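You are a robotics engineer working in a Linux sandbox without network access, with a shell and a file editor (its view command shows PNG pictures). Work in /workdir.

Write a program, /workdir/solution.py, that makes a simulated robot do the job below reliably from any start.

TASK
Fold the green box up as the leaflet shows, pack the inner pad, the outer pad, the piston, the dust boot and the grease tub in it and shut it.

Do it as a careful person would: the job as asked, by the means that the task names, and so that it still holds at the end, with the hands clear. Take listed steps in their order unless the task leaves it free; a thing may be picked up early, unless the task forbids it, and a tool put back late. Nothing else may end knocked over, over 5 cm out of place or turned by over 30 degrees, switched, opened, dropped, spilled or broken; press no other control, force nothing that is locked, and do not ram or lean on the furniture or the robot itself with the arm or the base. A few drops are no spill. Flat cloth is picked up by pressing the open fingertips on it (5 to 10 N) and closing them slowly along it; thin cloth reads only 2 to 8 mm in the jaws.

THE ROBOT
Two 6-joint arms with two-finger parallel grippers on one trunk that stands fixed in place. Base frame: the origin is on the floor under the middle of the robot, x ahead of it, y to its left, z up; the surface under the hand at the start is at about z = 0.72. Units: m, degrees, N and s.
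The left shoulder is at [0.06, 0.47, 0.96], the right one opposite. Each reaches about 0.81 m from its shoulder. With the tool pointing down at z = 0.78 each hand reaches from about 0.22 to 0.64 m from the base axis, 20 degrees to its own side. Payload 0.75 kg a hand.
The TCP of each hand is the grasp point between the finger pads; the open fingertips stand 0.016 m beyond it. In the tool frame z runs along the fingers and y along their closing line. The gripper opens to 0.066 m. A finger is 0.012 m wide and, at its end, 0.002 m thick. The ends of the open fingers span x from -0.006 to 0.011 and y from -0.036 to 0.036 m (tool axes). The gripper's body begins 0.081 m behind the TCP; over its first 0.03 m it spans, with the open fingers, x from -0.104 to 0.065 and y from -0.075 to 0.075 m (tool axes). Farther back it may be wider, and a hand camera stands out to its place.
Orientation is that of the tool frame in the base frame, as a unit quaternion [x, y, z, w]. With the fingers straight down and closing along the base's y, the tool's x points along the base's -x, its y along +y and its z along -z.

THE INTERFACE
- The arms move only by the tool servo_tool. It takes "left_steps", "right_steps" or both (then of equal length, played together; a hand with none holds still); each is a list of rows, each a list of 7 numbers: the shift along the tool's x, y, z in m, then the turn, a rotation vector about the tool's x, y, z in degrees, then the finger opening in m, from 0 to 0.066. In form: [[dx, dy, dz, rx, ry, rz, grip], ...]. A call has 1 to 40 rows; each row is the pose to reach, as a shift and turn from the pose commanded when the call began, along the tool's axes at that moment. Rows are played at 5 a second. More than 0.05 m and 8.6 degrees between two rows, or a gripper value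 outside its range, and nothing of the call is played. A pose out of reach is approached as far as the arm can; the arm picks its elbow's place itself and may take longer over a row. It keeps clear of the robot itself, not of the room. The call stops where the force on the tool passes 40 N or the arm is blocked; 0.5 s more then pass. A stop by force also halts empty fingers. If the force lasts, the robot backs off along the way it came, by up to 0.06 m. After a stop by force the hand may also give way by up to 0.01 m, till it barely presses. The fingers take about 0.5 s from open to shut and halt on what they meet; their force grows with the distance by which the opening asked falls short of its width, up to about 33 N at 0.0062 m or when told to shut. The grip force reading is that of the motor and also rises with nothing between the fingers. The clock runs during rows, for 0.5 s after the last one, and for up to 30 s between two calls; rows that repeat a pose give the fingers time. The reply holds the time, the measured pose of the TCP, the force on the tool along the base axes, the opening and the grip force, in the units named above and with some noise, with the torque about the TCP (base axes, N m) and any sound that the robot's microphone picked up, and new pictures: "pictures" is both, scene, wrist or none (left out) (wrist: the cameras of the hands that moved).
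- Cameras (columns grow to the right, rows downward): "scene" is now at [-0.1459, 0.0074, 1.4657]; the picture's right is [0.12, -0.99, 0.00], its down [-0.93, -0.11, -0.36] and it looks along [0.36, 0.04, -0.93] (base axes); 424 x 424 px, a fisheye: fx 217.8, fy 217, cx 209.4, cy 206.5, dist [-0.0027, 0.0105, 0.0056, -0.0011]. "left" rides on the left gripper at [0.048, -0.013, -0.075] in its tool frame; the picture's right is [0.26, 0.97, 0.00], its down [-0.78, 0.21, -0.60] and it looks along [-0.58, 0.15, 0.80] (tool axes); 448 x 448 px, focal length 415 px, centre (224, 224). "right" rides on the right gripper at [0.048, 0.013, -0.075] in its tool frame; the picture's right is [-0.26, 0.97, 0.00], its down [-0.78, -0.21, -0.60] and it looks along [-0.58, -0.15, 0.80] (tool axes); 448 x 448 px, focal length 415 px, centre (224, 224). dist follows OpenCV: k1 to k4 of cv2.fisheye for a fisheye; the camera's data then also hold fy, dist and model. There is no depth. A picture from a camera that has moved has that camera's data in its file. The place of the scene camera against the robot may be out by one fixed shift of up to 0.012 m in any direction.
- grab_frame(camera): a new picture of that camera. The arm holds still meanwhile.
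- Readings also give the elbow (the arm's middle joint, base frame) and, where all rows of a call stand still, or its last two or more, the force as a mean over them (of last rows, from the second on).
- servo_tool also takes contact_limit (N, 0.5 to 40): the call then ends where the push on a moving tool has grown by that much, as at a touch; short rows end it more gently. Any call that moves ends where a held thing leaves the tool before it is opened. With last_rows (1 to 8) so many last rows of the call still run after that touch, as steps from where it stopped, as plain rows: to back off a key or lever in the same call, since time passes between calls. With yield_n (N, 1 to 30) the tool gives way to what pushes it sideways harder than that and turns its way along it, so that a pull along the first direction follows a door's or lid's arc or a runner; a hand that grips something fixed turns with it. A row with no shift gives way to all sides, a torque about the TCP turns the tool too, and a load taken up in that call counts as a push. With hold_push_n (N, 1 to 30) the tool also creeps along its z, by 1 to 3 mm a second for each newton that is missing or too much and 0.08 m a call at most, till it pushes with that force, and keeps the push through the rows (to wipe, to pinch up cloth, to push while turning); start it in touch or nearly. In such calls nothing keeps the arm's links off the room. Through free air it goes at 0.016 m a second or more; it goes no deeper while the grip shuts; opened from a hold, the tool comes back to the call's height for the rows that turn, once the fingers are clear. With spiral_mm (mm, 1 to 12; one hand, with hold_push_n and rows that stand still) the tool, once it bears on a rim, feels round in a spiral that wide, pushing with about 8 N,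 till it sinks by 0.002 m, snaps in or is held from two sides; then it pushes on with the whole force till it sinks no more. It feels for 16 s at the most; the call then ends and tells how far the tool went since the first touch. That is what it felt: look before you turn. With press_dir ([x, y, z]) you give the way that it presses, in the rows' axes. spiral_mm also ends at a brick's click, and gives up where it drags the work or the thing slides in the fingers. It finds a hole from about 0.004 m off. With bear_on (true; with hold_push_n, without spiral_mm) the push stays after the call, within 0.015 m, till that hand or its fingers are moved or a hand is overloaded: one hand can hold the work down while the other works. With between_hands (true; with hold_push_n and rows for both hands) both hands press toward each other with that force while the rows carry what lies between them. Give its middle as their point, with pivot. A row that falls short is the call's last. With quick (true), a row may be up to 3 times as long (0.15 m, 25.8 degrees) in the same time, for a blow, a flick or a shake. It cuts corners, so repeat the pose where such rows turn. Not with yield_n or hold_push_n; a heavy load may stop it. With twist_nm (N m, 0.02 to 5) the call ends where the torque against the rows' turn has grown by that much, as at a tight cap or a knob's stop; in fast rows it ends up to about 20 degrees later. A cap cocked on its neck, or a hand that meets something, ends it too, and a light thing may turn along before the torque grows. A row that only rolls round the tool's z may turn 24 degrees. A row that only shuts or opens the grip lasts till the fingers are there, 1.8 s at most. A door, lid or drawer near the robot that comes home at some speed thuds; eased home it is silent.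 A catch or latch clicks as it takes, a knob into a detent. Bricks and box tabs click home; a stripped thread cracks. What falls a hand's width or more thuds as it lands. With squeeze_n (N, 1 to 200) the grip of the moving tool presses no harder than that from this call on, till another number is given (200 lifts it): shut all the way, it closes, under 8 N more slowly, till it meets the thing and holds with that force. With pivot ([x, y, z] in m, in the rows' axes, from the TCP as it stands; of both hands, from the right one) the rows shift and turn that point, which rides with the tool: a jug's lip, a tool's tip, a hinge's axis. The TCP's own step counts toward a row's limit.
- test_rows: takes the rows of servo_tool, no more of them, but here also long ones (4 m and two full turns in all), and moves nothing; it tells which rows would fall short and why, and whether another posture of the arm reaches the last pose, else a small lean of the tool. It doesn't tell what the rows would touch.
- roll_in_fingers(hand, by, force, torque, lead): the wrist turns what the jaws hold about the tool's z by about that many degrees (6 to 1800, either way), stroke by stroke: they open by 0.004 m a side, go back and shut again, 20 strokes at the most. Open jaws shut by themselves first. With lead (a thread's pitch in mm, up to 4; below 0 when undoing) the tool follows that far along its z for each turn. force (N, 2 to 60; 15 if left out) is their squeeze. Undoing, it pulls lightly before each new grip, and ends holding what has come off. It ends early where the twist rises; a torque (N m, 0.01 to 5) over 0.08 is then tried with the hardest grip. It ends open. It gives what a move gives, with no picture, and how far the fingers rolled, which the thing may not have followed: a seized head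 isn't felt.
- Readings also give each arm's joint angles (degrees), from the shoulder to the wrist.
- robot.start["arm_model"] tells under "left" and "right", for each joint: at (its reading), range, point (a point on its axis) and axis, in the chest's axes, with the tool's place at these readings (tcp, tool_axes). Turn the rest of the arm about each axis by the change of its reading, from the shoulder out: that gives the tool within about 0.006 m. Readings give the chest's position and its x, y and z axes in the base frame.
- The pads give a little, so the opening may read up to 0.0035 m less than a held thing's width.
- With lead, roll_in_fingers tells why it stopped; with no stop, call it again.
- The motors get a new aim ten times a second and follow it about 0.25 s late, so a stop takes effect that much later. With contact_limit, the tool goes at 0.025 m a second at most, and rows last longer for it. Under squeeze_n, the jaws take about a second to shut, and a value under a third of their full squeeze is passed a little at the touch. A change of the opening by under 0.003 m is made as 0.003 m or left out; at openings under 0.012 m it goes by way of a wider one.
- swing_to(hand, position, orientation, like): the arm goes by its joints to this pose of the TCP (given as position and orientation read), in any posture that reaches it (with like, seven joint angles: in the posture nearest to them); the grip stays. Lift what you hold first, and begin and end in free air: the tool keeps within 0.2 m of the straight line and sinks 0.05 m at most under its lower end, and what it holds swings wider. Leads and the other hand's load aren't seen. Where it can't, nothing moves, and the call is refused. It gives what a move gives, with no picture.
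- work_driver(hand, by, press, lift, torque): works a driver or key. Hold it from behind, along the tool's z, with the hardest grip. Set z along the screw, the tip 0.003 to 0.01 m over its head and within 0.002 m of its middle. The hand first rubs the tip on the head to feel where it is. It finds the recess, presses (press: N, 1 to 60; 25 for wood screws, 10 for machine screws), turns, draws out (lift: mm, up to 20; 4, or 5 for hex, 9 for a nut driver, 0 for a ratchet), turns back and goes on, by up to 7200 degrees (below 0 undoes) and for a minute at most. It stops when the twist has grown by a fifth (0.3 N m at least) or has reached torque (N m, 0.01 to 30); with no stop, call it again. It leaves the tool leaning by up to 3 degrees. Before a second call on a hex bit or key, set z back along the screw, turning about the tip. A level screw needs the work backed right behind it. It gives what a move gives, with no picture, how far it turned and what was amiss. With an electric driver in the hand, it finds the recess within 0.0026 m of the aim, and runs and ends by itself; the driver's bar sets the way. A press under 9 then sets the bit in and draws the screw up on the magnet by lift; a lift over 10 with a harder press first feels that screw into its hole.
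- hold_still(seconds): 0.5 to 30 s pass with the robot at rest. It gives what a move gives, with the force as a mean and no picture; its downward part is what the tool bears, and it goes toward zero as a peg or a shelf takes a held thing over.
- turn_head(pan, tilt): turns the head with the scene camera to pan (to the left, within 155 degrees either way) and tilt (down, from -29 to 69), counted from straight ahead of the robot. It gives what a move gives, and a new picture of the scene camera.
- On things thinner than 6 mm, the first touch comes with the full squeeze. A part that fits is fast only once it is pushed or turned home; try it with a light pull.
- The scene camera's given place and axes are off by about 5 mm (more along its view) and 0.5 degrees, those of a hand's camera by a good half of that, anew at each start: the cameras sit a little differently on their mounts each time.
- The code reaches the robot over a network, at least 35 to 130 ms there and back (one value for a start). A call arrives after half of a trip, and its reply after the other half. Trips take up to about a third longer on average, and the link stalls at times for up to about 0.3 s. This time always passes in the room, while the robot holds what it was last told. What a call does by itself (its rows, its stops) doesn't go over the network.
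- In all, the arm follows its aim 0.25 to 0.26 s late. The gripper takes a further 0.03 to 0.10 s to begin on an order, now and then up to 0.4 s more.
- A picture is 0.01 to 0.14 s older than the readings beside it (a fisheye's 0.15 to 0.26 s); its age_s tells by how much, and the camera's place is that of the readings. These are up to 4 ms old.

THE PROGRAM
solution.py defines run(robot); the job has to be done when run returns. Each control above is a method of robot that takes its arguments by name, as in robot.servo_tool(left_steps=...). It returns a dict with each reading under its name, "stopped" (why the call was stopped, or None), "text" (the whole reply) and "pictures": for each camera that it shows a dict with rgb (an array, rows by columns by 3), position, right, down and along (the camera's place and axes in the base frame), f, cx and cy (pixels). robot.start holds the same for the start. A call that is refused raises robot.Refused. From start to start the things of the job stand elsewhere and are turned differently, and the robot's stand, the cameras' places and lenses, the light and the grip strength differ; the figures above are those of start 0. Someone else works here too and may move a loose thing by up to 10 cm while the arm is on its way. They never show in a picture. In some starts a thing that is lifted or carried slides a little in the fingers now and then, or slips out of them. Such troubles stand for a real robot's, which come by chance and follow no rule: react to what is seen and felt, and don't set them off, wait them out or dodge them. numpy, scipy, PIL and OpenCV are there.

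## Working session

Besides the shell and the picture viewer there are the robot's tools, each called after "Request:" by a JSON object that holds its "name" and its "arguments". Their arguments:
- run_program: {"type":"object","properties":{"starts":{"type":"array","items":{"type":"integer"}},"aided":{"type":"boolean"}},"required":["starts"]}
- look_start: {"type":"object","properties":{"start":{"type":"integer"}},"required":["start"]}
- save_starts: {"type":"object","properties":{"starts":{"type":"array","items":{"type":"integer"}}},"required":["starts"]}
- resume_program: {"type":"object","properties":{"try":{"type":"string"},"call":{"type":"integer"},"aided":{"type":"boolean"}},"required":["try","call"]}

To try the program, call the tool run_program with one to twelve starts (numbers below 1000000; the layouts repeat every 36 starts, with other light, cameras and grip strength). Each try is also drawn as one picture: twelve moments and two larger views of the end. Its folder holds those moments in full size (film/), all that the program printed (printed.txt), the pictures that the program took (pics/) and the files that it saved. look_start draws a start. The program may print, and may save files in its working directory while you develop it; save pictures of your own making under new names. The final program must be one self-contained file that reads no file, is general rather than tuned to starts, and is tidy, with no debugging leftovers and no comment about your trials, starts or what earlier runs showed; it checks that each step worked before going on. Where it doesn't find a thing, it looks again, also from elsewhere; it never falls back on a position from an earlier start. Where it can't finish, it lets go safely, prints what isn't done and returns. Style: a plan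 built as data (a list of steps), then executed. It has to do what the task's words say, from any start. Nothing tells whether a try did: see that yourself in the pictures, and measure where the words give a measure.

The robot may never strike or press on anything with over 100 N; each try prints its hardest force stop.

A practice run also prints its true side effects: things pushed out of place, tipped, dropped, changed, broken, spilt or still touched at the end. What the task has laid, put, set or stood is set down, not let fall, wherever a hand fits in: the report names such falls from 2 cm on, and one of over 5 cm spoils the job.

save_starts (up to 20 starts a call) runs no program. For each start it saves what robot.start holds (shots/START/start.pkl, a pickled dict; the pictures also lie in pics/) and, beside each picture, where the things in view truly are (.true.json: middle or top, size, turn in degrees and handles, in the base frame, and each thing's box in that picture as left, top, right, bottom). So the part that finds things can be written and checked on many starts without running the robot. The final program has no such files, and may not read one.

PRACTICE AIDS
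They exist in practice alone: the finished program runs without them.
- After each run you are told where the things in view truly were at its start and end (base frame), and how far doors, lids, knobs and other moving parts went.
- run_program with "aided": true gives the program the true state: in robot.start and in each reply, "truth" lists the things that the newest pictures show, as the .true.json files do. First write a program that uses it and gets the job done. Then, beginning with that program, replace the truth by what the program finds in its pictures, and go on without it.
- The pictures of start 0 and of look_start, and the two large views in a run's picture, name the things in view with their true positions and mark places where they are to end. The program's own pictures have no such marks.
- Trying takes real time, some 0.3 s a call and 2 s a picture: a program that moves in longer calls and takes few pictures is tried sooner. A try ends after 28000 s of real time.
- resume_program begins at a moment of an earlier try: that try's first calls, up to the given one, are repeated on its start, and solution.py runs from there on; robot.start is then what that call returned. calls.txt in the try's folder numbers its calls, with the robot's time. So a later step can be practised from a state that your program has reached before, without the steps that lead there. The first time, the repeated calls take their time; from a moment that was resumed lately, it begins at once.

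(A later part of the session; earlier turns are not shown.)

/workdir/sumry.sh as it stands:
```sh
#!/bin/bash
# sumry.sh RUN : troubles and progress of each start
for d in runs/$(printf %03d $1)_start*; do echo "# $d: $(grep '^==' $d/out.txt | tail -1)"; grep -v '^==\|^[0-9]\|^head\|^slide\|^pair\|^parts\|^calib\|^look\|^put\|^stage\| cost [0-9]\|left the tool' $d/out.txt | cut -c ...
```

Request:
{"name": "run_program", "arguments": {"starts": [43,60,64,66,68,69,71,38,57,39], "aided": true}}

```text
start 43: the program ran to its end; ended at 1582 s after 759 calls; force stops 0; side effects: none; picture: runs/074_start43/film.png
truly, at the start (base frame, m): green box middle [0.309, 0.112, 0.721], turned -12.0 degrees; inner pad middle [0.23, -0.126, 0.728], turned -8.0 degrees; green box inside top [0.309, 0.114, 0.723], turned -12.0 degrees; outer pad middle [0.342, -0.134, 0.728], turned 124.0 degrees; piston middle [0.528, -0.19, 0.733], turned 104.0 degrees; dust boot middle [0.538, -0.092, 0.728], turned 97.0 degrees; grease tub middle [0.493, 0.011, 0.732], turned 131.0 degrees; green box right front ear middle [0.411, -0.013, 0.721], turned to -0.0 degrees (shut 90.0, open 0.0); green box inner wall middle [0.278, -0.04, 0.721], turned to -0.0 degrees (shut 90.0, open 0.0); green box wall top middle [0.283, -0.013, 0.721], turned to -0.0 degrees (shut 90.0, open 0.0); green box back wall middle [0.329, 0.211, 0.721], turned to -0.0 degrees (shut 90.0, open 0.0); green box front wall middle [0.289, 0.013, 0.721], turned to -0.0 degrees (shut 90.0, open 0.0); green box right side middle [0.432, 0.087, 0.721], turned to 0.0 degrees (shut 90.0, open 0.0); green box right back ear middle [0.452, 0.185, 0.721], turned to 0.0 degrees (shut 90.0, open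 0.0); coolant outlet middle [0.233, -0.323, 0.749], turned -90.0 degrees; green box lid middle [0.348, 0.305, 0.721], turned to 0.0 degrees (shut 90.0, open 0.0)
truly, at the end (base frame, m): new thermostat middle [0.318, -0.493, 0.745], turned -90.0 degrees; rusty thermostat middle [0.448, -0.493, 0.745], turned -90.0 degrees; coolant outlet middle [0.233, -0.323, 0.749], turned -90.0 degrees; scrap tray middle [0.328, -0.643, 0.735], turned -90.0 degrees; leaflet middle [0.687, -0.483, 0.853], turned -90.0 degrees
truly, parts that move: green box right front ear turns from 90 (shut) to 0 (open) degrees: -0 at the start, -72.8 to 172 on the way, 89.6 at the end; green box inner wall turns from 90 (shut) to 0 (open) degrees: -0 at the start, -0 to 111 on the way, 99.2 at the end; green box wall top turns from 90 (shut) to 0 (open) degrees: -0 at the start, -0.1 to 98 on the way, 79.8 at the end; green box back wall turns from 90 (shut) to 0 (open) degrees: -0 at the start, -0.1 to 90.8 on the way, 87.4 at the end; green box front wall turns from 90 (shut) to 0 (open) degrees: -0 at the start, -0 to 90.5 on the way, 89.5 at the end; green box right side turns from 90 (shut) to 0 (open) degrees: 0 at the start, 0 to 159.2 on the way, 91 at the end; green box right back ear turns from 90 (shut) to 0 (open) degrees: 0 at the start, -72.7 to 172 on the way, 91.3 at the end; green box lid turns from 90 (shut) to 0 (open) degrees: 0 at the start, -0.3 to 91.7 on the way, 91.7 at the end
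step 22

start 60: the program ran to its end; ended at 1662 s after 760 calls; force stops 0; side effects: none; picture: runs/074_start60/film.png
truly, at the start (base frame, m): green box middle [0.395, 0.221, 0.721], turned 28.0 degrees; inner pad middle [0.336, -0.036, 0.728], turned 2.0 degrees; green box inside top [0.395, 0.222, 0.723], turned 28.0 degrees; outer pad middle [0.487, -0.067, 0.728], turned -98.0 degrees; piston middle [0.279, -0.113, 0.733], turned 145.0 degrees; dust boot middle [0.598, -0.104, 0.728], turned -71.0 degrees; grease tub middle [0.529, -0.203, 0.732], turned 116.0 degrees; green box front wall middle [0.442, 0.132, 0.721], turned to -0.0 degrees (shut 90.0, open 0.0); green box left side middle [0.284, 0.162, 0.721], turned to 0.0 degrees (shut 90.0, open 0.0); green box wall top middle [0.455, 0.107, 0.721], turned to -0.0 degrees (shut 90.0, open 0.0); green box left front ear middle [0.332, 0.072, 0.721], turned to -0.0 degrees (shut 90.0, open 0.0); coolant outlet middle [0.283, -0.273, 0.749], turned -90.0 degrees; green box inner wall middle [0.468, 0.084, 0.721], turned to -0.0 degrees (shut 90.0, open 0.0); green box back wall middle [0.349, 0.31, 0.721], turned to -0.0 degrees (shut 90.0, open 0.0); green box left back ear middle [0.238, 0.251, 0.721], turned to 0.0 degrees (shut 90.0, open 0.0); green box right side middle [0.507, 0.279, 0.721], turned to 0.0 degrees (shut 90.0, open 0.0)
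truly, at the end (base frame, m): new thermostat middle [0.368, -0.443, 0.745], turned -90.0 degrees; scrap tray middle [0.378, -0.593, 0.735], turned -90.0 degrees; rusty thermostat middle [0.498, -0.443, 0.745], turned -90.0 degrees; coolant outlet middle [0.283, -0.273, 0.749], turned -90.0 degrees
truly, parts that move: green box front wall turns from 90 (shut) to 0 (open) degrees: -0 at the start, -0 to 90.7 on the way, 89.5 at the end; green box left side turns from 90 (shut) to 0 (open) degrees: 0 at the start, 0 to 157.8 on the way, 91.2 at the end; green box wall top turns from 90 (shut) to 0 (open) degrees: -0 at the start, -0.2 to 98.5 on the way, 80.1 at the end; green box left front ear turns from 90 (shut) to 0 (open) degrees: -0 at the start, -68.7 to 172 on the way, 89.6 at the end; green box inner wall turns from 90 (shut) to 0 (open) degrees: -0 at the start, -0 to 110.8 on the way, 98.9 at the end; green box back wall turns from 90 (shut) to 0 (open) degrees: -0 at the start, -0.1 to 90.6 on the way, 87.4 at the end; green box left back ear turns from 90 (shut) to 0 (open) degrees: 0 at the start, -68.6 to 172 on the way, 91.1 at the end; green box right side turns from 90 (shut) to 0 (open) degrees: 0 at the start, 0 to 159 on the way, 91.1 at the end
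step 22

start 64: the program ran to its end; ended at 1615 s after 750 calls; force stops 1, the hardest at 42 N; side effects: none; picture: runs/074_start64/film.png
truly, at the start (base frame, m): green box middle [0.432, 0.175, 0.721], turned 21.0 degrees; inner pad middle [0.352, -0.082, 0.728], turned -111.0 degrees; green box inside top [0.432, 0.177, 0.723], turned 21.0 degrees; outer pad middle [0.271, -0.028, 0.728], turned -103.0 degrees; piston middle [0.58, -0.149, 0.733], turned -43.0 degrees; dust boot middle [0.395, -0.17, 0.728], turned -171.0 degrees; grease tub middle [0.442, -0.106, 0.732], turned 113.0 degrees; green box left side middle [0.315, 0.13, 0.721], turned to 0.0 degrees (shut 90.0, open 0.0); green box left front ear middle [0.352, 0.034, 0.721], turned to -0.0 degrees (shut 90.0, open 0.0); coolant outlet middle [0.283, -0.273, 0.749], turned -90.0 degrees; green box left back ear middle [0.279, 0.223, 0.721], turned to 0.0 degrees (shut 90.0, open 0.0); green box front wall middle [0.469, 0.081, 0.721], turned to -0.0 degrees (shut 90.0, open 0.0); green box wall top middle [0.479, 0.056, 0.721], turned to -0.0 degrees (shut 90.0, open 0.0); green box back wall middle [0.396, 0.269, 0.721], turned to -0.0 degrees (shut 90.0, open 0.0); green box inner wall middle [0.488, 0.031, 0.721], turned to -0.0 degrees (shut 90.0, open 0.0); green box left lid wing middle [0.252, 0.319, 0.721], turned to 0.0 degrees (shut 90.0, open 0.0)
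truly, at the end (base frame, m): new thermostat middle [0.368, -0.443, 0.745], turned -90.0 degrees; scrap tray middle [0.378, -0.593, 0.735], turned -90.0 degrees; rusty thermostat middle [0.498, -0.443, 0.745], turned -90.0 degrees; coolant outlet middle [0.283, -0.273, 0.749], turned -90.0 degrees
truly, parts that move: green box left side turns from 90 (shut) to 0 (open) degrees: 0 at the start, 0 to 159 on the way, 91.2 at the end; green box left front ear turns from 90 (shut) to 0 (open) degrees: -0 at the start, -72.6 to 172 on the way, 89.6 at the end; green box left back ear turns from 90 (shut) to 0 (open) degrees: 0 at the start, -72.6 to 172 on the way, 90.7 at the end; green box front wall turns from 90 (shut) to 0 (open) degrees: -0 at the start, -0 to 90.6 on the way, 89.5 at the end; green box wall top turns from 90 (shut) to 0 (open) degrees: -0 at the start, -0.1 to 98.7 on the way, 80.4 at the end; green box back wall turns from 90 (shut) to 0 (open) degrees: -0 at the start, -0.2 to 90.6 on the way, 87.5 at the end; green box inner wall turns from 90 (shut) to 0 (open) degrees: -0 at the start, -0 to 109.8 on the way, 98.7 at the end; green box left lid wing turns from 90 (shut) to 0 (open) degrees: 0 at the start, 0 to 154.8 on the way, 91.6 at the end
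step 22

start 66: the program ran to its end; ended at 1624 s after 790 calls; force stops 0; side effects: none; picture: runs/074_start66/film.png
truly, at the start (base frame, m): green box middle [0.421, 0.161, 0.721], turned -20.0 degrees; inner pad middle [0.289, -0.026, 0.728], turned -2.0 degrees; green box inside top [0.421, 0.163, 0.723], turned -20.0 degrees; outer pad middle [0.463, -0.073, 0.728], turned 1.0 degrees; piston middle [0.322, -0.133, 0.733], turned -126.0 degrees; dust boot middle [0.503, -0.186, 0.728], turned 127.0 degrees; grease tub middle [0.576, -0.058, 0.732], turned -117.0 degrees; coolant outlet middle [0.283, -0.273, 0.749], turned -90.0 degrees; green box left front ear middle [0.267, 0.109, 0.721], turned to -0.0 degrees (shut 90.0, open 0.0); green box left side middle [0.303, 0.205, 0.721], turned to 0.0 degrees (shut 90.0, open 0.0); green box front wall middle [0.386, 0.067, 0.721], turned to -0.0 degrees (shut 90.0, open 0.0); green box inner wall middle [0.367, 0.016, 0.721], turned to -0.0 degrees (shut 90.0, open 0.0); green box wall top middle [0.376, 0.041, 0.721], turned to -0.0 degrees (shut 90.0, open 0.0); green box right front ear middle [0.503, 0.021, 0.721], turned to -0.0 degrees (shut 90.0, open 0.0); green box left back ear middle [0.338, 0.299, 0.721], turned to 0.0 degrees (shut 90.0, open 0.0); green box back wall middle [0.456, 0.256, 0.721], turned to -0.0 degrees (shut 90.0, open 0.0)
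truly, at the end (base frame, m): new thermostat middle [0.368, -0.443, 0.745], turned -90.0 degrees; scrap tray middle [0.378, -0.593, 0.735], turned -90.0 degrees; rusty thermostat middle [0.498, -0.443, 0.745], turned -90.0 degrees; coolant outlet middle [0.283, -0.273, 0.749], turned -90.0 degrees
truly, parts that move: green box left front ear turns from 90 (shut) to 0 (open) degrees: -0 at the start, -68.3 to 169.7 on the way, 89.6 at the end; green box left side turns from 90 (shut) to 0 (open) degrees: 0 at the start, 0 to 157.7 on the way, 90.3 at the end; green box front wall turns from 90 (shut) to 0 (open) degrees: -0 at the start, -0 to 90.6 on the way, 89.5 at the end; green box inner wall turns from 90 (shut) to 0 (open) degrees: -0 at the start, -0.6 to 110.9 on the way, 99.2 at the end; green box wall top turns from 90 (shut) to 0 (open) degrees: -0 at the start, -0.2 to 98.6 on the way, 79.8 at the end; green box right front ear turns from 90 (shut) to 0 (open) degrees: -0 at the start, -70.8 to 172 on the way, 89.6 at the end; green box left back ear turns from 90 (shut) to 0 (open) degrees: 0 at the start, -68.3 to 172 on the way, 90.5 at the end; green box back wall turns from 90 (shut) to 0 (open) degrees: -0 at the start, -0.1 to 90.6 on the way, 87.4 at the end
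step 22

start 68: the program ran to its end; ended at 1598 s after 763 calls; force stops 3, the hardest at 40 N; side effects: none; picture: runs/074_start68/film.png
truly, at the start (base frame, m): green box middle [0.379, 0.181, 0.721], turned -8.0 degrees; inner pad middle [0.311, -0.052, 0.728], turned 144.0 degrees; green box inside top [0.379, 0.183, 0.723], turned -8.0 degrees; outer pad middle [0.421, -0.034, 0.728], turned 0.0 degrees; piston middle [0.415, -0.129, 0.733], turned 118.0 degrees; dust boot middle [0.554, -0.122, 0.728], turned -149.0 degrees; grease tub middle [0.556, -0.029, 0.732], turned -6.0 degrees; green box back wall middle [0.393, 0.281, 0.721], turned to -0.0 degrees (shut 90.0, open 0.0); green box left side middle [0.255, 0.199, 0.721], turned to 0.0 degrees (shut 90.0, open 0.0); green box front wall middle [0.365, 0.081, 0.721], turned to -0.0 degrees (shut 90.0, open 0.0); green box right side middle [0.504, 0.164, 0.721], turned to 0.0 degrees (shut 90.0, open 0.0); green box wall top middle [0.361, 0.054, 0.721], turned to -0.0 degrees (shut 90.0, open 0.0); green box left back ear middle [0.269, 0.298, 0.721], turned to 0.0 degrees (shut 90.0, open 0.0); green box left front ear middle [0.241, 0.097, 0.721], turned to -0.0 degrees (shut 90.0, open 0.0); green box right back ear middle [0.517, 0.263, 0.721], turned to 0.0 degrees (shut 90.0, open 0.0); green box inner wall middle [0.357, 0.028, 0.721], turned to -0.0 degrees (shut 90.0, open 0.0)
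truly, at the end (base frame, m): new thermostat middle [0.368, -0.443, 0.745], turned -90.0 degrees; scrap tray middle [0.378, -0.593, 0.735], turned -90.0 degrees; rusty thermostat middle [0.498, -0.443, 0.745], turned -90.0 degrees; coolant outlet middle [0.283, -0.273, 0.749], turned -90.0 degrees
truly, parts that move: green box back wall turns from 90 (shut) to 0 (open) degrees: -0 at the start, -0.1 to 90.6 on the way, 87.3 at the end; green box left side turns from 90 (shut) to 0 (open) degrees: 0 at the start, 0 to 156.7 on the way, 91.1 at the end; green box front wall turns from 90 (shut) to 0 (open) degrees: -0 at the start, -0 to 90.6 on the way, 89.5 at the end; green box right side turns from 90 (shut) to 0 (open) degrees: 0 at the start, 0 to 158.8 on the way, 91 at the end; green box wall top turns from 90 (shut) to 0 (open) degrees: -0 at the start, -0.3 to 98.8 on the way, 80.6 at the end; green box left back ear turns from 90 (shut) to 0 (open) degrees: 0 at the start, -65.3 to 172 on the way, 89.5 at the end; green box left front ear turns from 90 (shut) to 0 (open) degrees: -0 at the start, -65.3 to 172 on the way, 89.6 at the end; green box right back ear turns from 90 (shut) to 0 (open) degrees: 0 at the start, -71.4 to 172 on the way, 89.5 at the end
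step 22

start 69: the program ran to its end; ended at 270 s after 150 calls; force stops 0; side effects: none; picture: runs/074_start69/film.png
truly, at the start (base frame, m): green box middle [0.458, 0.231, 0.721], turned 27.0 degrees; inner pad middle [0.28, -0.059, 0.728], turned -56.0 degrees; green box inside top [0.458, 0.232, 0.723], turned 27.0 degrees; outer pad middle [0.619, -0.12, 0.728], turned 5.0 degrees; piston middle [0.312, -0.144, 0.733], turned 172.0 degrees; dust boot middle [0.488, -0.061, 0.728], turned 131.0 degrees; grease tub middle [0.412, -0.029, 0.732], turned -52.0 degrees; coolant outlet middle [0.283, -0.273, 0.749], turned -90.0 degrees; green box left side middle [0.346, 0.174, 0.721], turned to 0.0 degrees (shut 90.0, open 0.0); green box left back ear middle [0.301, 0.263, 0.721], turned to 0.0 degrees (shut 90.0, open 0.0); green box back wall middle [0.413, 0.321, 0.721], turned to -0.0 degrees (shut 90.0, open 0.0); green box left front ear middle [0.393, 0.083, 0.721], turned to -0.0 degrees (shut 90.0, open 0.0); green box front wall middle [0.504, 0.141, 0.721], turned to -0.0 degrees (shut 90.0, open 0.0); green box left lid wing middle [0.265, 0.356, 0.721], turned to 0.0 degrees (shut 90.0, open 0.0); green box wall top middle [0.516, 0.117, 0.721], turned to -0.0 degrees (shut 90.0, open 0.0); green box lid middle [0.369, 0.406, 0.721], turned to 0.0 degrees (shut 90.0, open 0.0)
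truly, at the end (base frame, m): green box middle [0.458, 0.231, 0.721], turned 27.0 degrees; inner pad middle [0.535, -0.326, 0.728], turned -136.0 degrees; green box inside top [0.458, 0.232, 0.723], turned 27.0 degrees; outer pad middle [0.619, -0.12, 0.728], turned 5.0 degrees; piston middle [0.53, -0.237, 0.733], turned 141.0 degrees; dust boot middle [0.539, -0.546, 0.728], turned -137.0 degrees; grease tub middle [0.575, -0.395, 0.732], turned -82.0 degrees; new thermostat middle [0.368, -0.443, 0.745], turned -90.0 degrees; green box lid flap middle [0.328, 0.487, 0.721], turned to 0.0 degrees (shut 90.0, open 0.0); green box lid middle [0.369, 0.406, 0.721], turned to 0.0 degrees (shut 90.0, open 0.0); green box left lid wing middle [0.265, 0.356, 0.721], turned to 0.0 degrees (shut 90.0, open 0.0); scrap tray middle [0.378, -0.593, 0.735], turned -90.0 degrees; green box right lid wing middle [0.471, 0.461, 0.721], turned to 0.0 degrees (shut 90.0, open 0.0); rusty thermostat middle [0.498, -0.443, 0.745], turned -90.0 degrees; green box back wall middle [0.413, 0.321, 0.721], turned to -0.0 degrees (shut 90.0, open 0.0); coolant outlet middle [0.283, -0.273, 0.749], turned -90.0 degrees
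truly, parts that move: green box left side turns from 90 (shut) to 0 (open) degrees: 0 at the start, 0 to 0 on the way, 0 at the end; green box left back ear turns from 90 (shut) to 0 (open) degrees: 0 at the start, 0 to 0 on the way, 0 at the end; green box back wall turns from 90 (shut) to 0 (open) degrees: -0 at the start, -0 to -0 on the way, -0 at the end; green box left front ear turns from 90 (shut) to 0 (open) degrees: -0 at the start, -0 to -0 on the way, -0 at the end; green box front wall turns from 90 (shut) to 0 (open) degrees: -0 at the start, -0 to -0 on the way, -0 at the end; green box left lid wing turns from 90 (shut) to 0 (open) degrees: 0 at the start, 0 to 0 on the way, 0 at the end; green box wall top turns from 90 (shut) to 0 (open) degrees: -0 at the start, -0 to -0 on the way, -0 at the end; green box lid turns from 90 (shut) to 0 (open) degrees: 0 at the start, 0 to 0 on the way, 0 at the end
step 4

start 71: the program ran to its end; ended at 1542 s after 720 calls; force stops 0; side effects: none; picture: runs/074_start71/film.png
truly, at the start (base frame, m): green box middle [0.357, 0.149, 0.721], turned -2.0 degrees; inner pad middle [0.294, -0.09, 0.728], turned -61.0 degrees; green box inside top [0.358, 0.151, 0.723], turned -2.0 degrees; outer pad middle [0.399, -0.198, 0.728], turned -1.0 degrees; piston middle [0.265, -0.215, 0.733], turned 81.0 degrees; dust boot middle [0.516, -0.152, 0.728], turned -49.0 degrees; grease tub middle [0.558, 0.075, 0.732], turned 135.0 degrees; green box front wall middle [0.354, 0.049, 0.721], turned to -0.0 degrees (shut 90.0, open 0.0); green box wall top middle [0.353, 0.021, 0.721], turned to -0.0 degrees (shut 90.0, open 0.0); green box left side middle [0.232, 0.154, 0.721], turned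 to 0.0 degrees (shut 90.0, open 0.0); green box inner wall middle [0.352, -0.006, 0.721], turned to -0.0 degrees (shut 90.0, open 0.0); green box left front ear middle [0.228, 0.052, 0.721], turned to -0.0 degrees (shut 90.0, open 0.0); green box back wall middle [0.361, 0.25, 0.721], turned to -0.0 degrees (shut 90.0, open 0.0); green box right side middle [0.483, 0.144, 0.721], turned to 0.0 degrees (shut 90.0, open 0.0); green box right front ear middle [0.479, 0.042, 0.721], turned to -0.0 degrees (shut 90.0, open 0.0); green box left back ear middle [0.236, 0.254, 0.721], turned to 0.0 degrees (shut 90.0, open 0.0)
truly, at the end (base frame, m): new thermostat middle [0.368, -0.493, 0.745], turned -90.0 degrees; rusty thermostat middle [0.498, -0.493, 0.745], turned -90.0 degrees; coolant outlet middle [0.283, -0.323, 0.749], turned -90.0 degrees; scrap tray middle [0.378, -0.643, 0.735], turned -90.0 degrees
truly, parts that move: green box front wall turns from 90 (shut) to 0 (open) degrees: -0 at the start, -0 to 90.6 on the way, 89.5 at the end; green box wall top turns from 90 (shut) to 0 (open) degrees: -0 at the start, -0.1 to 97.9 on the way, 80.1 at the end; green box left side turns from 90 (shut) to 0 (open) degrees: 0 at the start, 0 to 158.5 on the way, 90 at the end; green box inner wall turns from 90 (shut) to 0 (open) degrees: -0 at the start, -0 to 110.2 on the way, 98.9 at the end; green box left front ear turns from 90 (shut) to 0 (open) degrees: -0 at the start, -71.1 to 172 on the way, 89.6 at the end; green box back wall turns from 90 (shut) to 0 (open) degrees: -0 at the start, -0.1 to 90.5 on the way, 87.3 at the end; green box right side turns from 90 (shut) to 0 (open) degrees: 0 at the start, 0 to 158.7 on the way, 89.9 at the end; green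 box right front ear turns from 90 (shut) to 0 (open) degrees: -0 at the start, -71.1 to 165.1 on the way, 89.6 at the end
step 22

start 38: the program ran to its end; ended at 1715 s after 776 calls; force stops 1, the hardest at 40 N; side effects: none; picture: runs/074_start38/film.png
truly, at the start (base frame, m): green box middle [0.308, 0.183, 0.721], turned 51.0 degrees; inner pad middle [0.478, -0.069, 0.728], turned 57.0 degrees; green box inside top [0.306, 0.184, 0.723], turned 51.0 degrees; outer pad middle [0.608, 0.072, 0.728], turned 152.0 degrees; piston middle [0.592, -0.079, 0.733], turned -5.0 degrees; dust boot middle [0.515, -0.148, 0.728], turned -23.0 degrees; grease tub middle [0.533, 0.032, 0.732], turned -35.0 degrees; green box right side middle [0.388, 0.28, 0.721], turned to 0.0 degrees (shut 90.0, open 0.0); green box right front ear middle [0.467, 0.214, 0.721], turned to -0.0 degrees (shut 90.0, open 0.0); green box right back ear middle [0.31, 0.343, 0.721], turned to 0.0 degrees (shut 90.0, open 0.0); green box front wall middle [0.386, 0.119, 0.721], turned to -0.0 degrees (shut 90.0, open 0.0); green box back wall middle [0.23, 0.247, 0.721], turned to -0.0 degrees (shut 90.0, open 0.0); green box wall top middle [0.407, 0.101, 0.721], turned to -0.0 degrees (shut 90.0, open 0.0); green box inner wall middle [0.427, 0.084, 0.721], turned to -0.0 degrees (shut 90.0, open 0.0); green box left front ear middle [0.307, 0.021, 0.721], turned to -0.0 degrees (shut 90.0, open 0.0); green box right lid wing middle [0.227, 0.398, 0.721], turned to 0.0 degrees (shut 90.0, open 0.0)
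truly, at the end (base frame, m): green box middle [0.346, 0.003, 0.721], turned -1.0 degrees; inner pad middle [0.305, -0.013, 0.731], turned 180.0 degrees; green box inside top [0.346, 0.005, 0.723], turned -1.0 degrees; outer pad middle [0.317, 0.05, 0.731], turned -1.0 degrees; piston middle [0.419, 0.01, 0.736], turned -20.0 degrees; dust boot middle [0.388, -0.029, 0.731], turned 67.0 degrees; grease tub middle [0.378, 0.043, 0.735], turned 100.0 degrees; green box lid flap middle [0.348, 0.28, 0.739], turned to 62.1 degrees (shut 90.0, open 0.0); leaflet middle [0.64, 0.36, 0.853], turned -56.0 degrees; green box left lid wing middle [0.251, 0.203, 0.74], turned to 90.8 degrees (shut 90.0, open 0.0); green box lid middle [0.348, 0.2, 0.722], turned to -0.0 degrees (shut 90.0, open 0.0); green box right lid wing middle [0.443, 0.202, 0.74], turned to 95.1 degrees (shut 90.0, open 0.0)
truly, parts that move: green box right side turns from 90 (shut) to 0 (open) degrees: 0 at the start, 0 to 157.6 on the way, 90.9 at the end; green box right front ear turns from 90 (shut) to 0 (open) degrees: -0 at the start, -68.3 to 172 on the way, 89.6 at the end; green box right back ear turns from 90 (shut) to 0 (open) degrees: 0 at the start, -68.2 to 172 on the way, 91.5 at the end; green box front wall turns from 90 (shut) to 0 (open) degrees: -0 at the start, -0 to 90.6 on the way, 89.5 at the end; green box back wall turns from 90 (shut) to 0 (open) degrees: -0 at the start, -0.1 to 0.4 on the way, 0 at the end; green box wall top turns from 90 (shut) to 0 (open) degrees: -0 at the start, -0.1 to 98.6 on the way, 79.7 at the end; green box inner wall turns from 90 (shut) to 0 (open) degrees: -0 at the start, -0.2 to 109.9 on the way, 99.3 at the end; green box left front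 ear turns from 90 (shut) to 0 (open) degrees: -0 at the start, -60.1 to 172 on the way, 89.6 at the end
step 21

start 57: the program ran to its end; ended at 1839 s after 901 calls; force stops 0; side effects: none; picture: runs/074_start57/film.png
truly, at the start (base frame, m): green box middle [0.317, 0.207, 0.721], turned 55.0 degrees; inner pad middle [0.435, -0.105, 0.728], turned 59.0 degrees; green box inside top [0.316, 0.208, 0.723], turned 55.0 degrees; outer pad middle [0.472, 0.026, 0.728], turned 56.0 degrees; piston middle [0.339, -0.025, 0.733], turned 12.0 degrees; dust boot middle [0.626, 0.191, 0.728], turned 27.0 degrees; grease tub middle [0.652, 0.108, 0.732], turned -2.0 degrees; green box right side middle [0.389, 0.311, 0.721], turned to 0.0 degrees (shut 90.0, open 0.0); leaflet middle [0.513, 0.493, 0.853], turned -47.0 degrees; green box right back ear middle [0.306, 0.368, 0.721], turned to 0.0 degrees (shut 90.0, open 0.0); green box right front ear middle [0.473, 0.252, 0.721], turned to -0.0 degrees (shut 90.0, open 0.0); green box left front ear middle [0.33, 0.046, 0.721], turned to -0.0 degrees (shut 90.0, open 0.0); green box back wall middle [0.234, 0.265, 0.721], turned to -0.0 degrees (shut 90.0, open 0.0); green box front wall middle [0.4, 0.15, 0.721], turned to -0.0 degrees (shut 90.0, open 0.0); green box wall top middle [0.423, 0.135, 0.721], turned to -0.0 degrees (shut 90.0, open 0.0); green box left side middle [0.246, 0.104, 0.721], turned to 0.0 degrees (shut 90.0, open 0.0)
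truly, at the end (base frame, m): leaflet middle [0.533, 0.509, 0.853], turned -44.0 degrees
truly, parts that move: green box right side turns from 90 (shut) to 0 (open) degrees: 0 at the start, 0 to 159 on the way, 91.1 at the end; green box right back ear turns from 90 (shut) to 0 (open) degrees: 0 at the start, -72.1 to 172 on the way, 89.5 at the end; green box right front ear turns from 90 (shut) to 0 (open) degrees: -0 at the start, -72.2 to 172 on the way, 89.6 at the end; green box left front ear turns from 90 (shut) to 0 (open) degrees: -0 at the start, -64 to 172 on the way, 89.6 at the end; green box back wall turns from 90 (shut) to 0 (open) degrees: -0 at the start, -0.1 to 90.6 on the way, 87.3 at the end; green box front wall turns from 90 (shut) to 0 (open) degrees: -0 at the start, -0 to 90.6 on the way, 89.5 at the end; green box wall top turns from 90 (shut) to 0 (open) degrees: -0 at the start, -0.3 to 98.8 on the way, 81.5 at the end; green box left side turns from 90 (shut) to 0 (open) degrees: 0 at the start, 0 to 156.3 on the way, 91.2 at the end
step 22

start 39: the program ran to its end; ended at 1339 s after 642 calls; force stops 0; side effects: none; picture: runs/074_start39/film.png
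truly, at the start (base frame, m): green box middle [0.456, 0.103, 0.721], turned -3.0 degrees; inner pad middle [0.348, -0.158, 0.728], turned -23.0 degrees; green box inside top [0.456, 0.105, 0.723], turned -3.0 degrees; outer pad middle [0.474, -0.199, 0.728], turned -87.0 degrees; piston middle [0.343, -0.243, 0.733], turned -123.0 degrees; dust boot middle [0.55, -0.165, 0.728], turned -4.0 degrees; grease tub middle [0.634, -0.186, 0.732], turned -150.0 degrees; coolant outlet middle [0.283, -0.373, 0.749], turned -90.0 degrees; green box left side middle [0.331, 0.11, 0.721], turned to 0.0 degrees (shut 90.0, open 0.0); green box inner wall middle [0.448, -0.052, 0.721], turned to -0.0 degrees (shut 90.0, open 0.0); green box left front ear middle [0.325, 0.008, 0.721], turned to -0.0 degrees (shut 90.0, open 0.0); green box wall top middle [0.449, -0.025, 0.721], turned to -0.0 degrees (shut 90.0, open 0.0); green box left back ear middle [0.336, 0.21, 0.721], turned to 0.0 degrees (shut 90.0, open 0.0); green box front wall middle [0.451, 0.003, 0.721], turned to -0.0 degrees (shut 90.0, open 0.0); green box back wall middle [0.462, 0.204, 0.721], turned to -0.0 degrees (shut 90.0, open 0.0); green box left lid wing middle [0.352, 0.308, 0.721], turned to 0.0 degrees (shut 90.0, open 0.0)
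truly, at the end (base frame, m): new thermostat middle [0.368, -0.543, 0.745], turned -90.0 degrees; coolant outlet middle [0.283, -0.373, 0.749], turned -90.0 degrees; rusty thermostat middle [0.498, -0.543, 0.745], turned -90.0 degrees; scrap tray middle [0.378, -0.693, 0.735], turned -90.0 degrees
truly, parts that move: green box left side turns from 90 (shut) to 0 (open) degrees: 0 at the start, 0 to 158.4 on the way, 90.8 at the end; green box inner wall turns from 90 (shut) to 0 (open) degrees: -0 at the start, -0.4 to 110.4 on the way, 99.5 at the end; green box left front ear turns from 90 (shut) to 0 (open) degrees: -0 at the start, -70.7 to 172 on the way, 89.6 at the end; green box wall top turns from 90 (shut) to 0 (open) degrees: -0 at the start, -0.2 to 97.9 on the way, 79.5 at the end; green box left back ear turns from 90 (shut) to 0 (open) degrees: 0 at the start, -70.7 to 170.8 on the way, 89.4 at the end; green box front wall turns from 90 (shut) to 0 (open) degrees: -0 at the start, -0 to 90.7 on the way, 89.5 at the end; green box back wall turns from 90 (shut) to 0 (open) degrees: -0 at the start, -0.1 to 90.6 on the way, 87.3 at the end; green box left lid wing turns from 90 (shut) to 0 (open) degrees: 0 at the start, 0 to 154.1 on the way, 91.3 at the end
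step 22
```

```bash
cd /workdir; ./sumry.sh 74; awk 'NR%5==1' /tmp/mon.txt | cut -c1-120; cat runs/074_start69/out.txt | cut -c1-170 | tail -50
```

```text
# runs/074_start38: == 21 shut the lid | call 771 t 1707
      1 stopped: stopped in row 13 (left hand): the force on the tool passed its limit at 40 N 
      6 shut the lid: no way for both hands
      1 GAVE UP
# runs/074_start39: == 21 shut the lid | call 592 t 1216
# runs/074_start43: == 21 shut the lid | call 713 t 1466
      1 pack the grease tub: the grease tub is not between the fingers
# runs/074_start57: == 21 shut the lid | call 895 t 1830
      1 pack the outer pad: the outer pad does not lie clear of the walls
      1 shut the lid: the lid does not stand as it should
# runs/074_start60: == 21 shut the lid | call 712 t 1542
      1 clear the parts out of the way: the inner pad is not where it was
# runs/074_start64: == 21 shut the lid | call 706 t 1503
      1 stopped: stopped in row 11 (left hand): the force on the tool passed its limit at 42 N 
      1 pack the outer pad: the outer pad is not where it was
# runs/074_start66: == 21 shut the lid | call 747 t 1518
# runs/074_start68: == 21 shut the lid | call 712 t 1476
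      1 stopped: stopped in row 2 (right hand): the force on the tool passed its limit at 40 N 
      1 fold the front wall up and roll the inner wall over: the inner wall has sprung back
      1 stopped: stopped in row 13 (left hand): the force on the tool passed its limit at 40 N 
      1 stopped: stopped in row 11 (left hand): the force on the tool passed its limit at 40 N 
# runs/074_start69: == 4 fold the right side up | call 147 t 266
      1 no way to slide right
      1 fold the right side up: no way for both hands
      1 no way to slide right
      1 fold the right side up: no way for both hands
      1 no way to slide right
      1 fold the right side up: no way for both hands
      1 no way to slide right
      1 fold the right side up: no way for both hands
      1 no way to slide right
      1 fold the right side up: no way for both hands
      1 no way to slide right
      1 fold the right side up: no way for both hands
      1 GAVE UP
# runs/074_start71: == 21 shut the lid | call 669 t 1418
      1 clear the parts out of the way: the dust boot is not between the fingers
      1 pack the inner pad: the right hand was stopped on its way
nohup: failed to run command 'setsid': No such file or directory
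57 down       tip -151 -450 6.8 miss -1.5 -0.2 -1.7 F -16 1 8 w 33.3 g 13 |  | 458 231 721 y27 t0
put piston 0.81 (array([-0.6, -1. ]), 30)
inner pad right cost 0.80 z [ 0.  0. -1.] [ 0.28  -0.059] -> [ 0.544 -0.32 ] -135
look inner pad 0.86 [0.6 1.8]
70 grip       tip -291 -174 1.9 miss -0.1 1.1 -0.6 F -4 -3 5 w 41.6 g 19 |  | 458 231 721 y27 t0
71 up         tip -292 -175 47.4 miss -1.1 0.5 -0.2 F 12 7 -9 w 41.6 g 19 |  | 458 231 721 y27 t0
78 down       tip -182 -530 1.1 miss -4.6 -0.3 -1.5 F -6 1 9 w 41.6 g 20 |  | 458 231 721 y27 t0
put inner pad 0.87 (array([-6. , -4.6]), 0)
grease tub right cost 1.61 z [ 0.17 -0.04 -0.98] [ 0.413 -0.03 ] -> [ 0.58  -0.392] -30
look grease tub 0.94 [-0.6  2.2]
91 grip       tip -157 -209 7.0 miss 2.2 1.5 -0.4 F 2 0 4 w 34.6 g 11 |  | 458 231 721 y27 t0
92 up         tip -159 -210 59.2 miss 0.4 1.1 6.8 F 3 0 -8 w 34.6 g 12 |  | 458 231 721 y27 t0
99 down       tip -181 -611 6.2 miss -2.4 0.1 -1.2 F -9 4 9 w 34.6 g 12 |  | 458 231 721 y27 t0
put grease tub 0.94 (array([-2.6, -1.4]), 30)
dust boot right cost 2.09 z [ 0.15  0.09 -0.98] [ 0.487 -0.059] -> [ 0.544 -0.548] 90
look dust boot 0.79 [ 2.  -0.4]
116 grip       tip -108 -274 0.3 miss -2.8 -0.9 -3.1 F 4 1 3 w 37.2 g 4 |  | 458 231 721 y27 t0
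117 up         tip -104 -273 48.7 miss 1.0 0.4 0.2 F -0 -1 -8 w 37.2 g 4 |  | 458 231 721 y27 t0
122 down       tip -283 -731 0.4 miss -0.2 0.3 -3.1 F -13 12 5 w 37.2 g 4 |  | 458 231 721 y27 t0
put dust boot 0.87 (array([-1.6,  3. ]), -90)
== 4 fold the right side up | call 127 t 233
no way to slide right
fold the right side up: no way for both hands
head 0.96 352 351 0.95 3
131  fit 153 0.98 moved -1 -1 -0.2 err -1 -0 0.2  | 
== 4 fold the right side up | call 131 t 241
no way to slide right
fold the right side up: no way for both hands
head 0.97 353 353 0.95 2
135  fit 152 0.99 moved -0 -1 0.1 err -1 -1 0.3  | 
== 4 fold the right side up | call 135 t 247
no way to slide right
fold the right side up: no way for both hands
head 0.96 354 354 0.96 2
139  fit 156 1.00 moved 0 1 -0.2 err -1 -0 0.2  | 
== 4 fold the right side up | call 139 t 253
no way to slide right
fold the right side up: no way for both hands
head 0.96 353 353 0.95 2
143  fit 157 0.98 moved -0 0 -0.0 err -1 -0 0.2  | 
== 4 fold the right side up | call 143 t 259
no way to slide right
fold the right side up: no way for both hands
head 0.97 354 354 0.96 1
147  fit 153 0.99 moved 1 0 0.1 err -0 0 0.3  | 
== 4 fold the right side up | call 147 t 266
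no way to slide right
fold the right side up: no way for both hands
GAVE UP
150 END        |  | 458 231 721 y27 t0
```

```bash
cd /workdir && awk '/^== 21/{f=1} f' runs/074_start38/out.txt | cut -c1-170 | head -60; grep "^stage" runs/074_start38/out.txt runs/074_start57/out.txt; grep END runs/074_start*/out.txt | cut -c1-200
```

```text
== 21 shut the lid | call 738 t 1652
740  fit 44 0.85 moved -1 -2 0.0 err 8 -1 -0.2 back -0(0) | 
head 0.66 120 118 0.82 7
743  fit 235 0.86 moved -1 -1 -0.1 err 8 -0 -0.3 back -1(0) | 
shut the lid: no way for both hands
head 0.7 262 254 0.85 6
747  fit 220 0.83 moved -0 1 0.1 err 8 1 -0.1  | 
== 21 shut the lid | call 747 t 1666
749  fit 225 0.92 moved -1 -2 -0.1 err 7 -1 -0.3 back -1(0) | 
shut the lid: no way for both hands
head 0.7 245 250 0.82 4
753  fit 219 0.86 moved 1 3 0.1 err 9 1 -0.0  | 
== 21 shut the lid | call 753 t 1676
755  fit 232 0.93 moved -1 -2 -0.2 err 7 -1 -0.3 back -1(0) | 
shut the lid: no way for both hands
head 0.7 232 233 0.83 1
759  fit 203 0.84 moved 1 2 0.2 err 9 0 -0.0  | 
== 21 shut the lid | call 759 t 1687
761  fit 224 0.91 moved -1 -1 -0.2 err 7 -1 -0.3 back -0(0) | 
shut the lid: no way for both hands
head 0.7 226 222 0.85 2
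765  fit 222 0.83 moved 0 2 0.0 err 8 1 -0.2  | top 76(80)
== 21 shut the lid | call 765 t 1697
767  fit 230 0.92 moved -0 -2 -0.0 err 8 -1 -0.3 back -1(0) | 
shut the lid: no way for both hands
head 0.7 226 230 0.85 2
771  fit 223 0.86 moved 1 2 0.3 err 9 1 0.0  | top 75(80)
== 21 shut the lid | call 771 t 1707
773  fit 229 0.92 moved -1 -2 -0.3 err 7 -1 -0.3 back -1(0) | 
shut the lid: no way for both hands
GAVE UP
776 END        |  | 346 3 721 y-1 t0
runs/074_start38/out.txt:stage side [0.36 0.11] cost 4.5
runs/074_start38/out.txt:stage ears [0.417 0.06 ] cost 4.5
runs/074_start38/out.txt:stage front [0.32 0.06] cost 4.5
runs/074_start38/out.txt:stage wings [ 0.397 -0.067] cost 7.3
runs/074_start38/out.txt:stage lid [0.354 0.004] cost 4.9
runs/074_start57/out.txt:stage side [0.388 0.138] cost 7.6
runs/074_start57/out.txt:stage ears [0.417 0.06 ] cost 4.5
runs/074_start57/out.txt:stage front [0.32 0.06] cost 4.5
runs/074_start57/out.txt:stage wings [ 0.397 -0.095] cost 4.5
runs/074_start57/out.txt:stage lid [ 0.34 -0.01] cost 4.5
runs/074_start38/out.txt:776 END        |  | 346 3 721 y-1 t0
runs/074_start39/out.txt:642 END        |  | 342 -25 721 y0 t0
runs/074_start43/out.txt:759 END        |  | 336 -18 721 y0 t0
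runs/074_start57/out.txt:901 END        | 
runs/074_start60/out.txt:760 END        |  | 348 -22 721 y-1 t0
runs/074_start64/out.txt:750 END        |  | 338 -24 721 y1 t0
runs/074_start66/out.txt:790 END        |  | 350 -18 721 y-1 t0
runs/074_start68/out.txt:763 END        | 
runs/074_start69/out.txt:150 END        |  | 458 231 721 y27 t0
runs/074_start71/out.txt:720 END        | 
```

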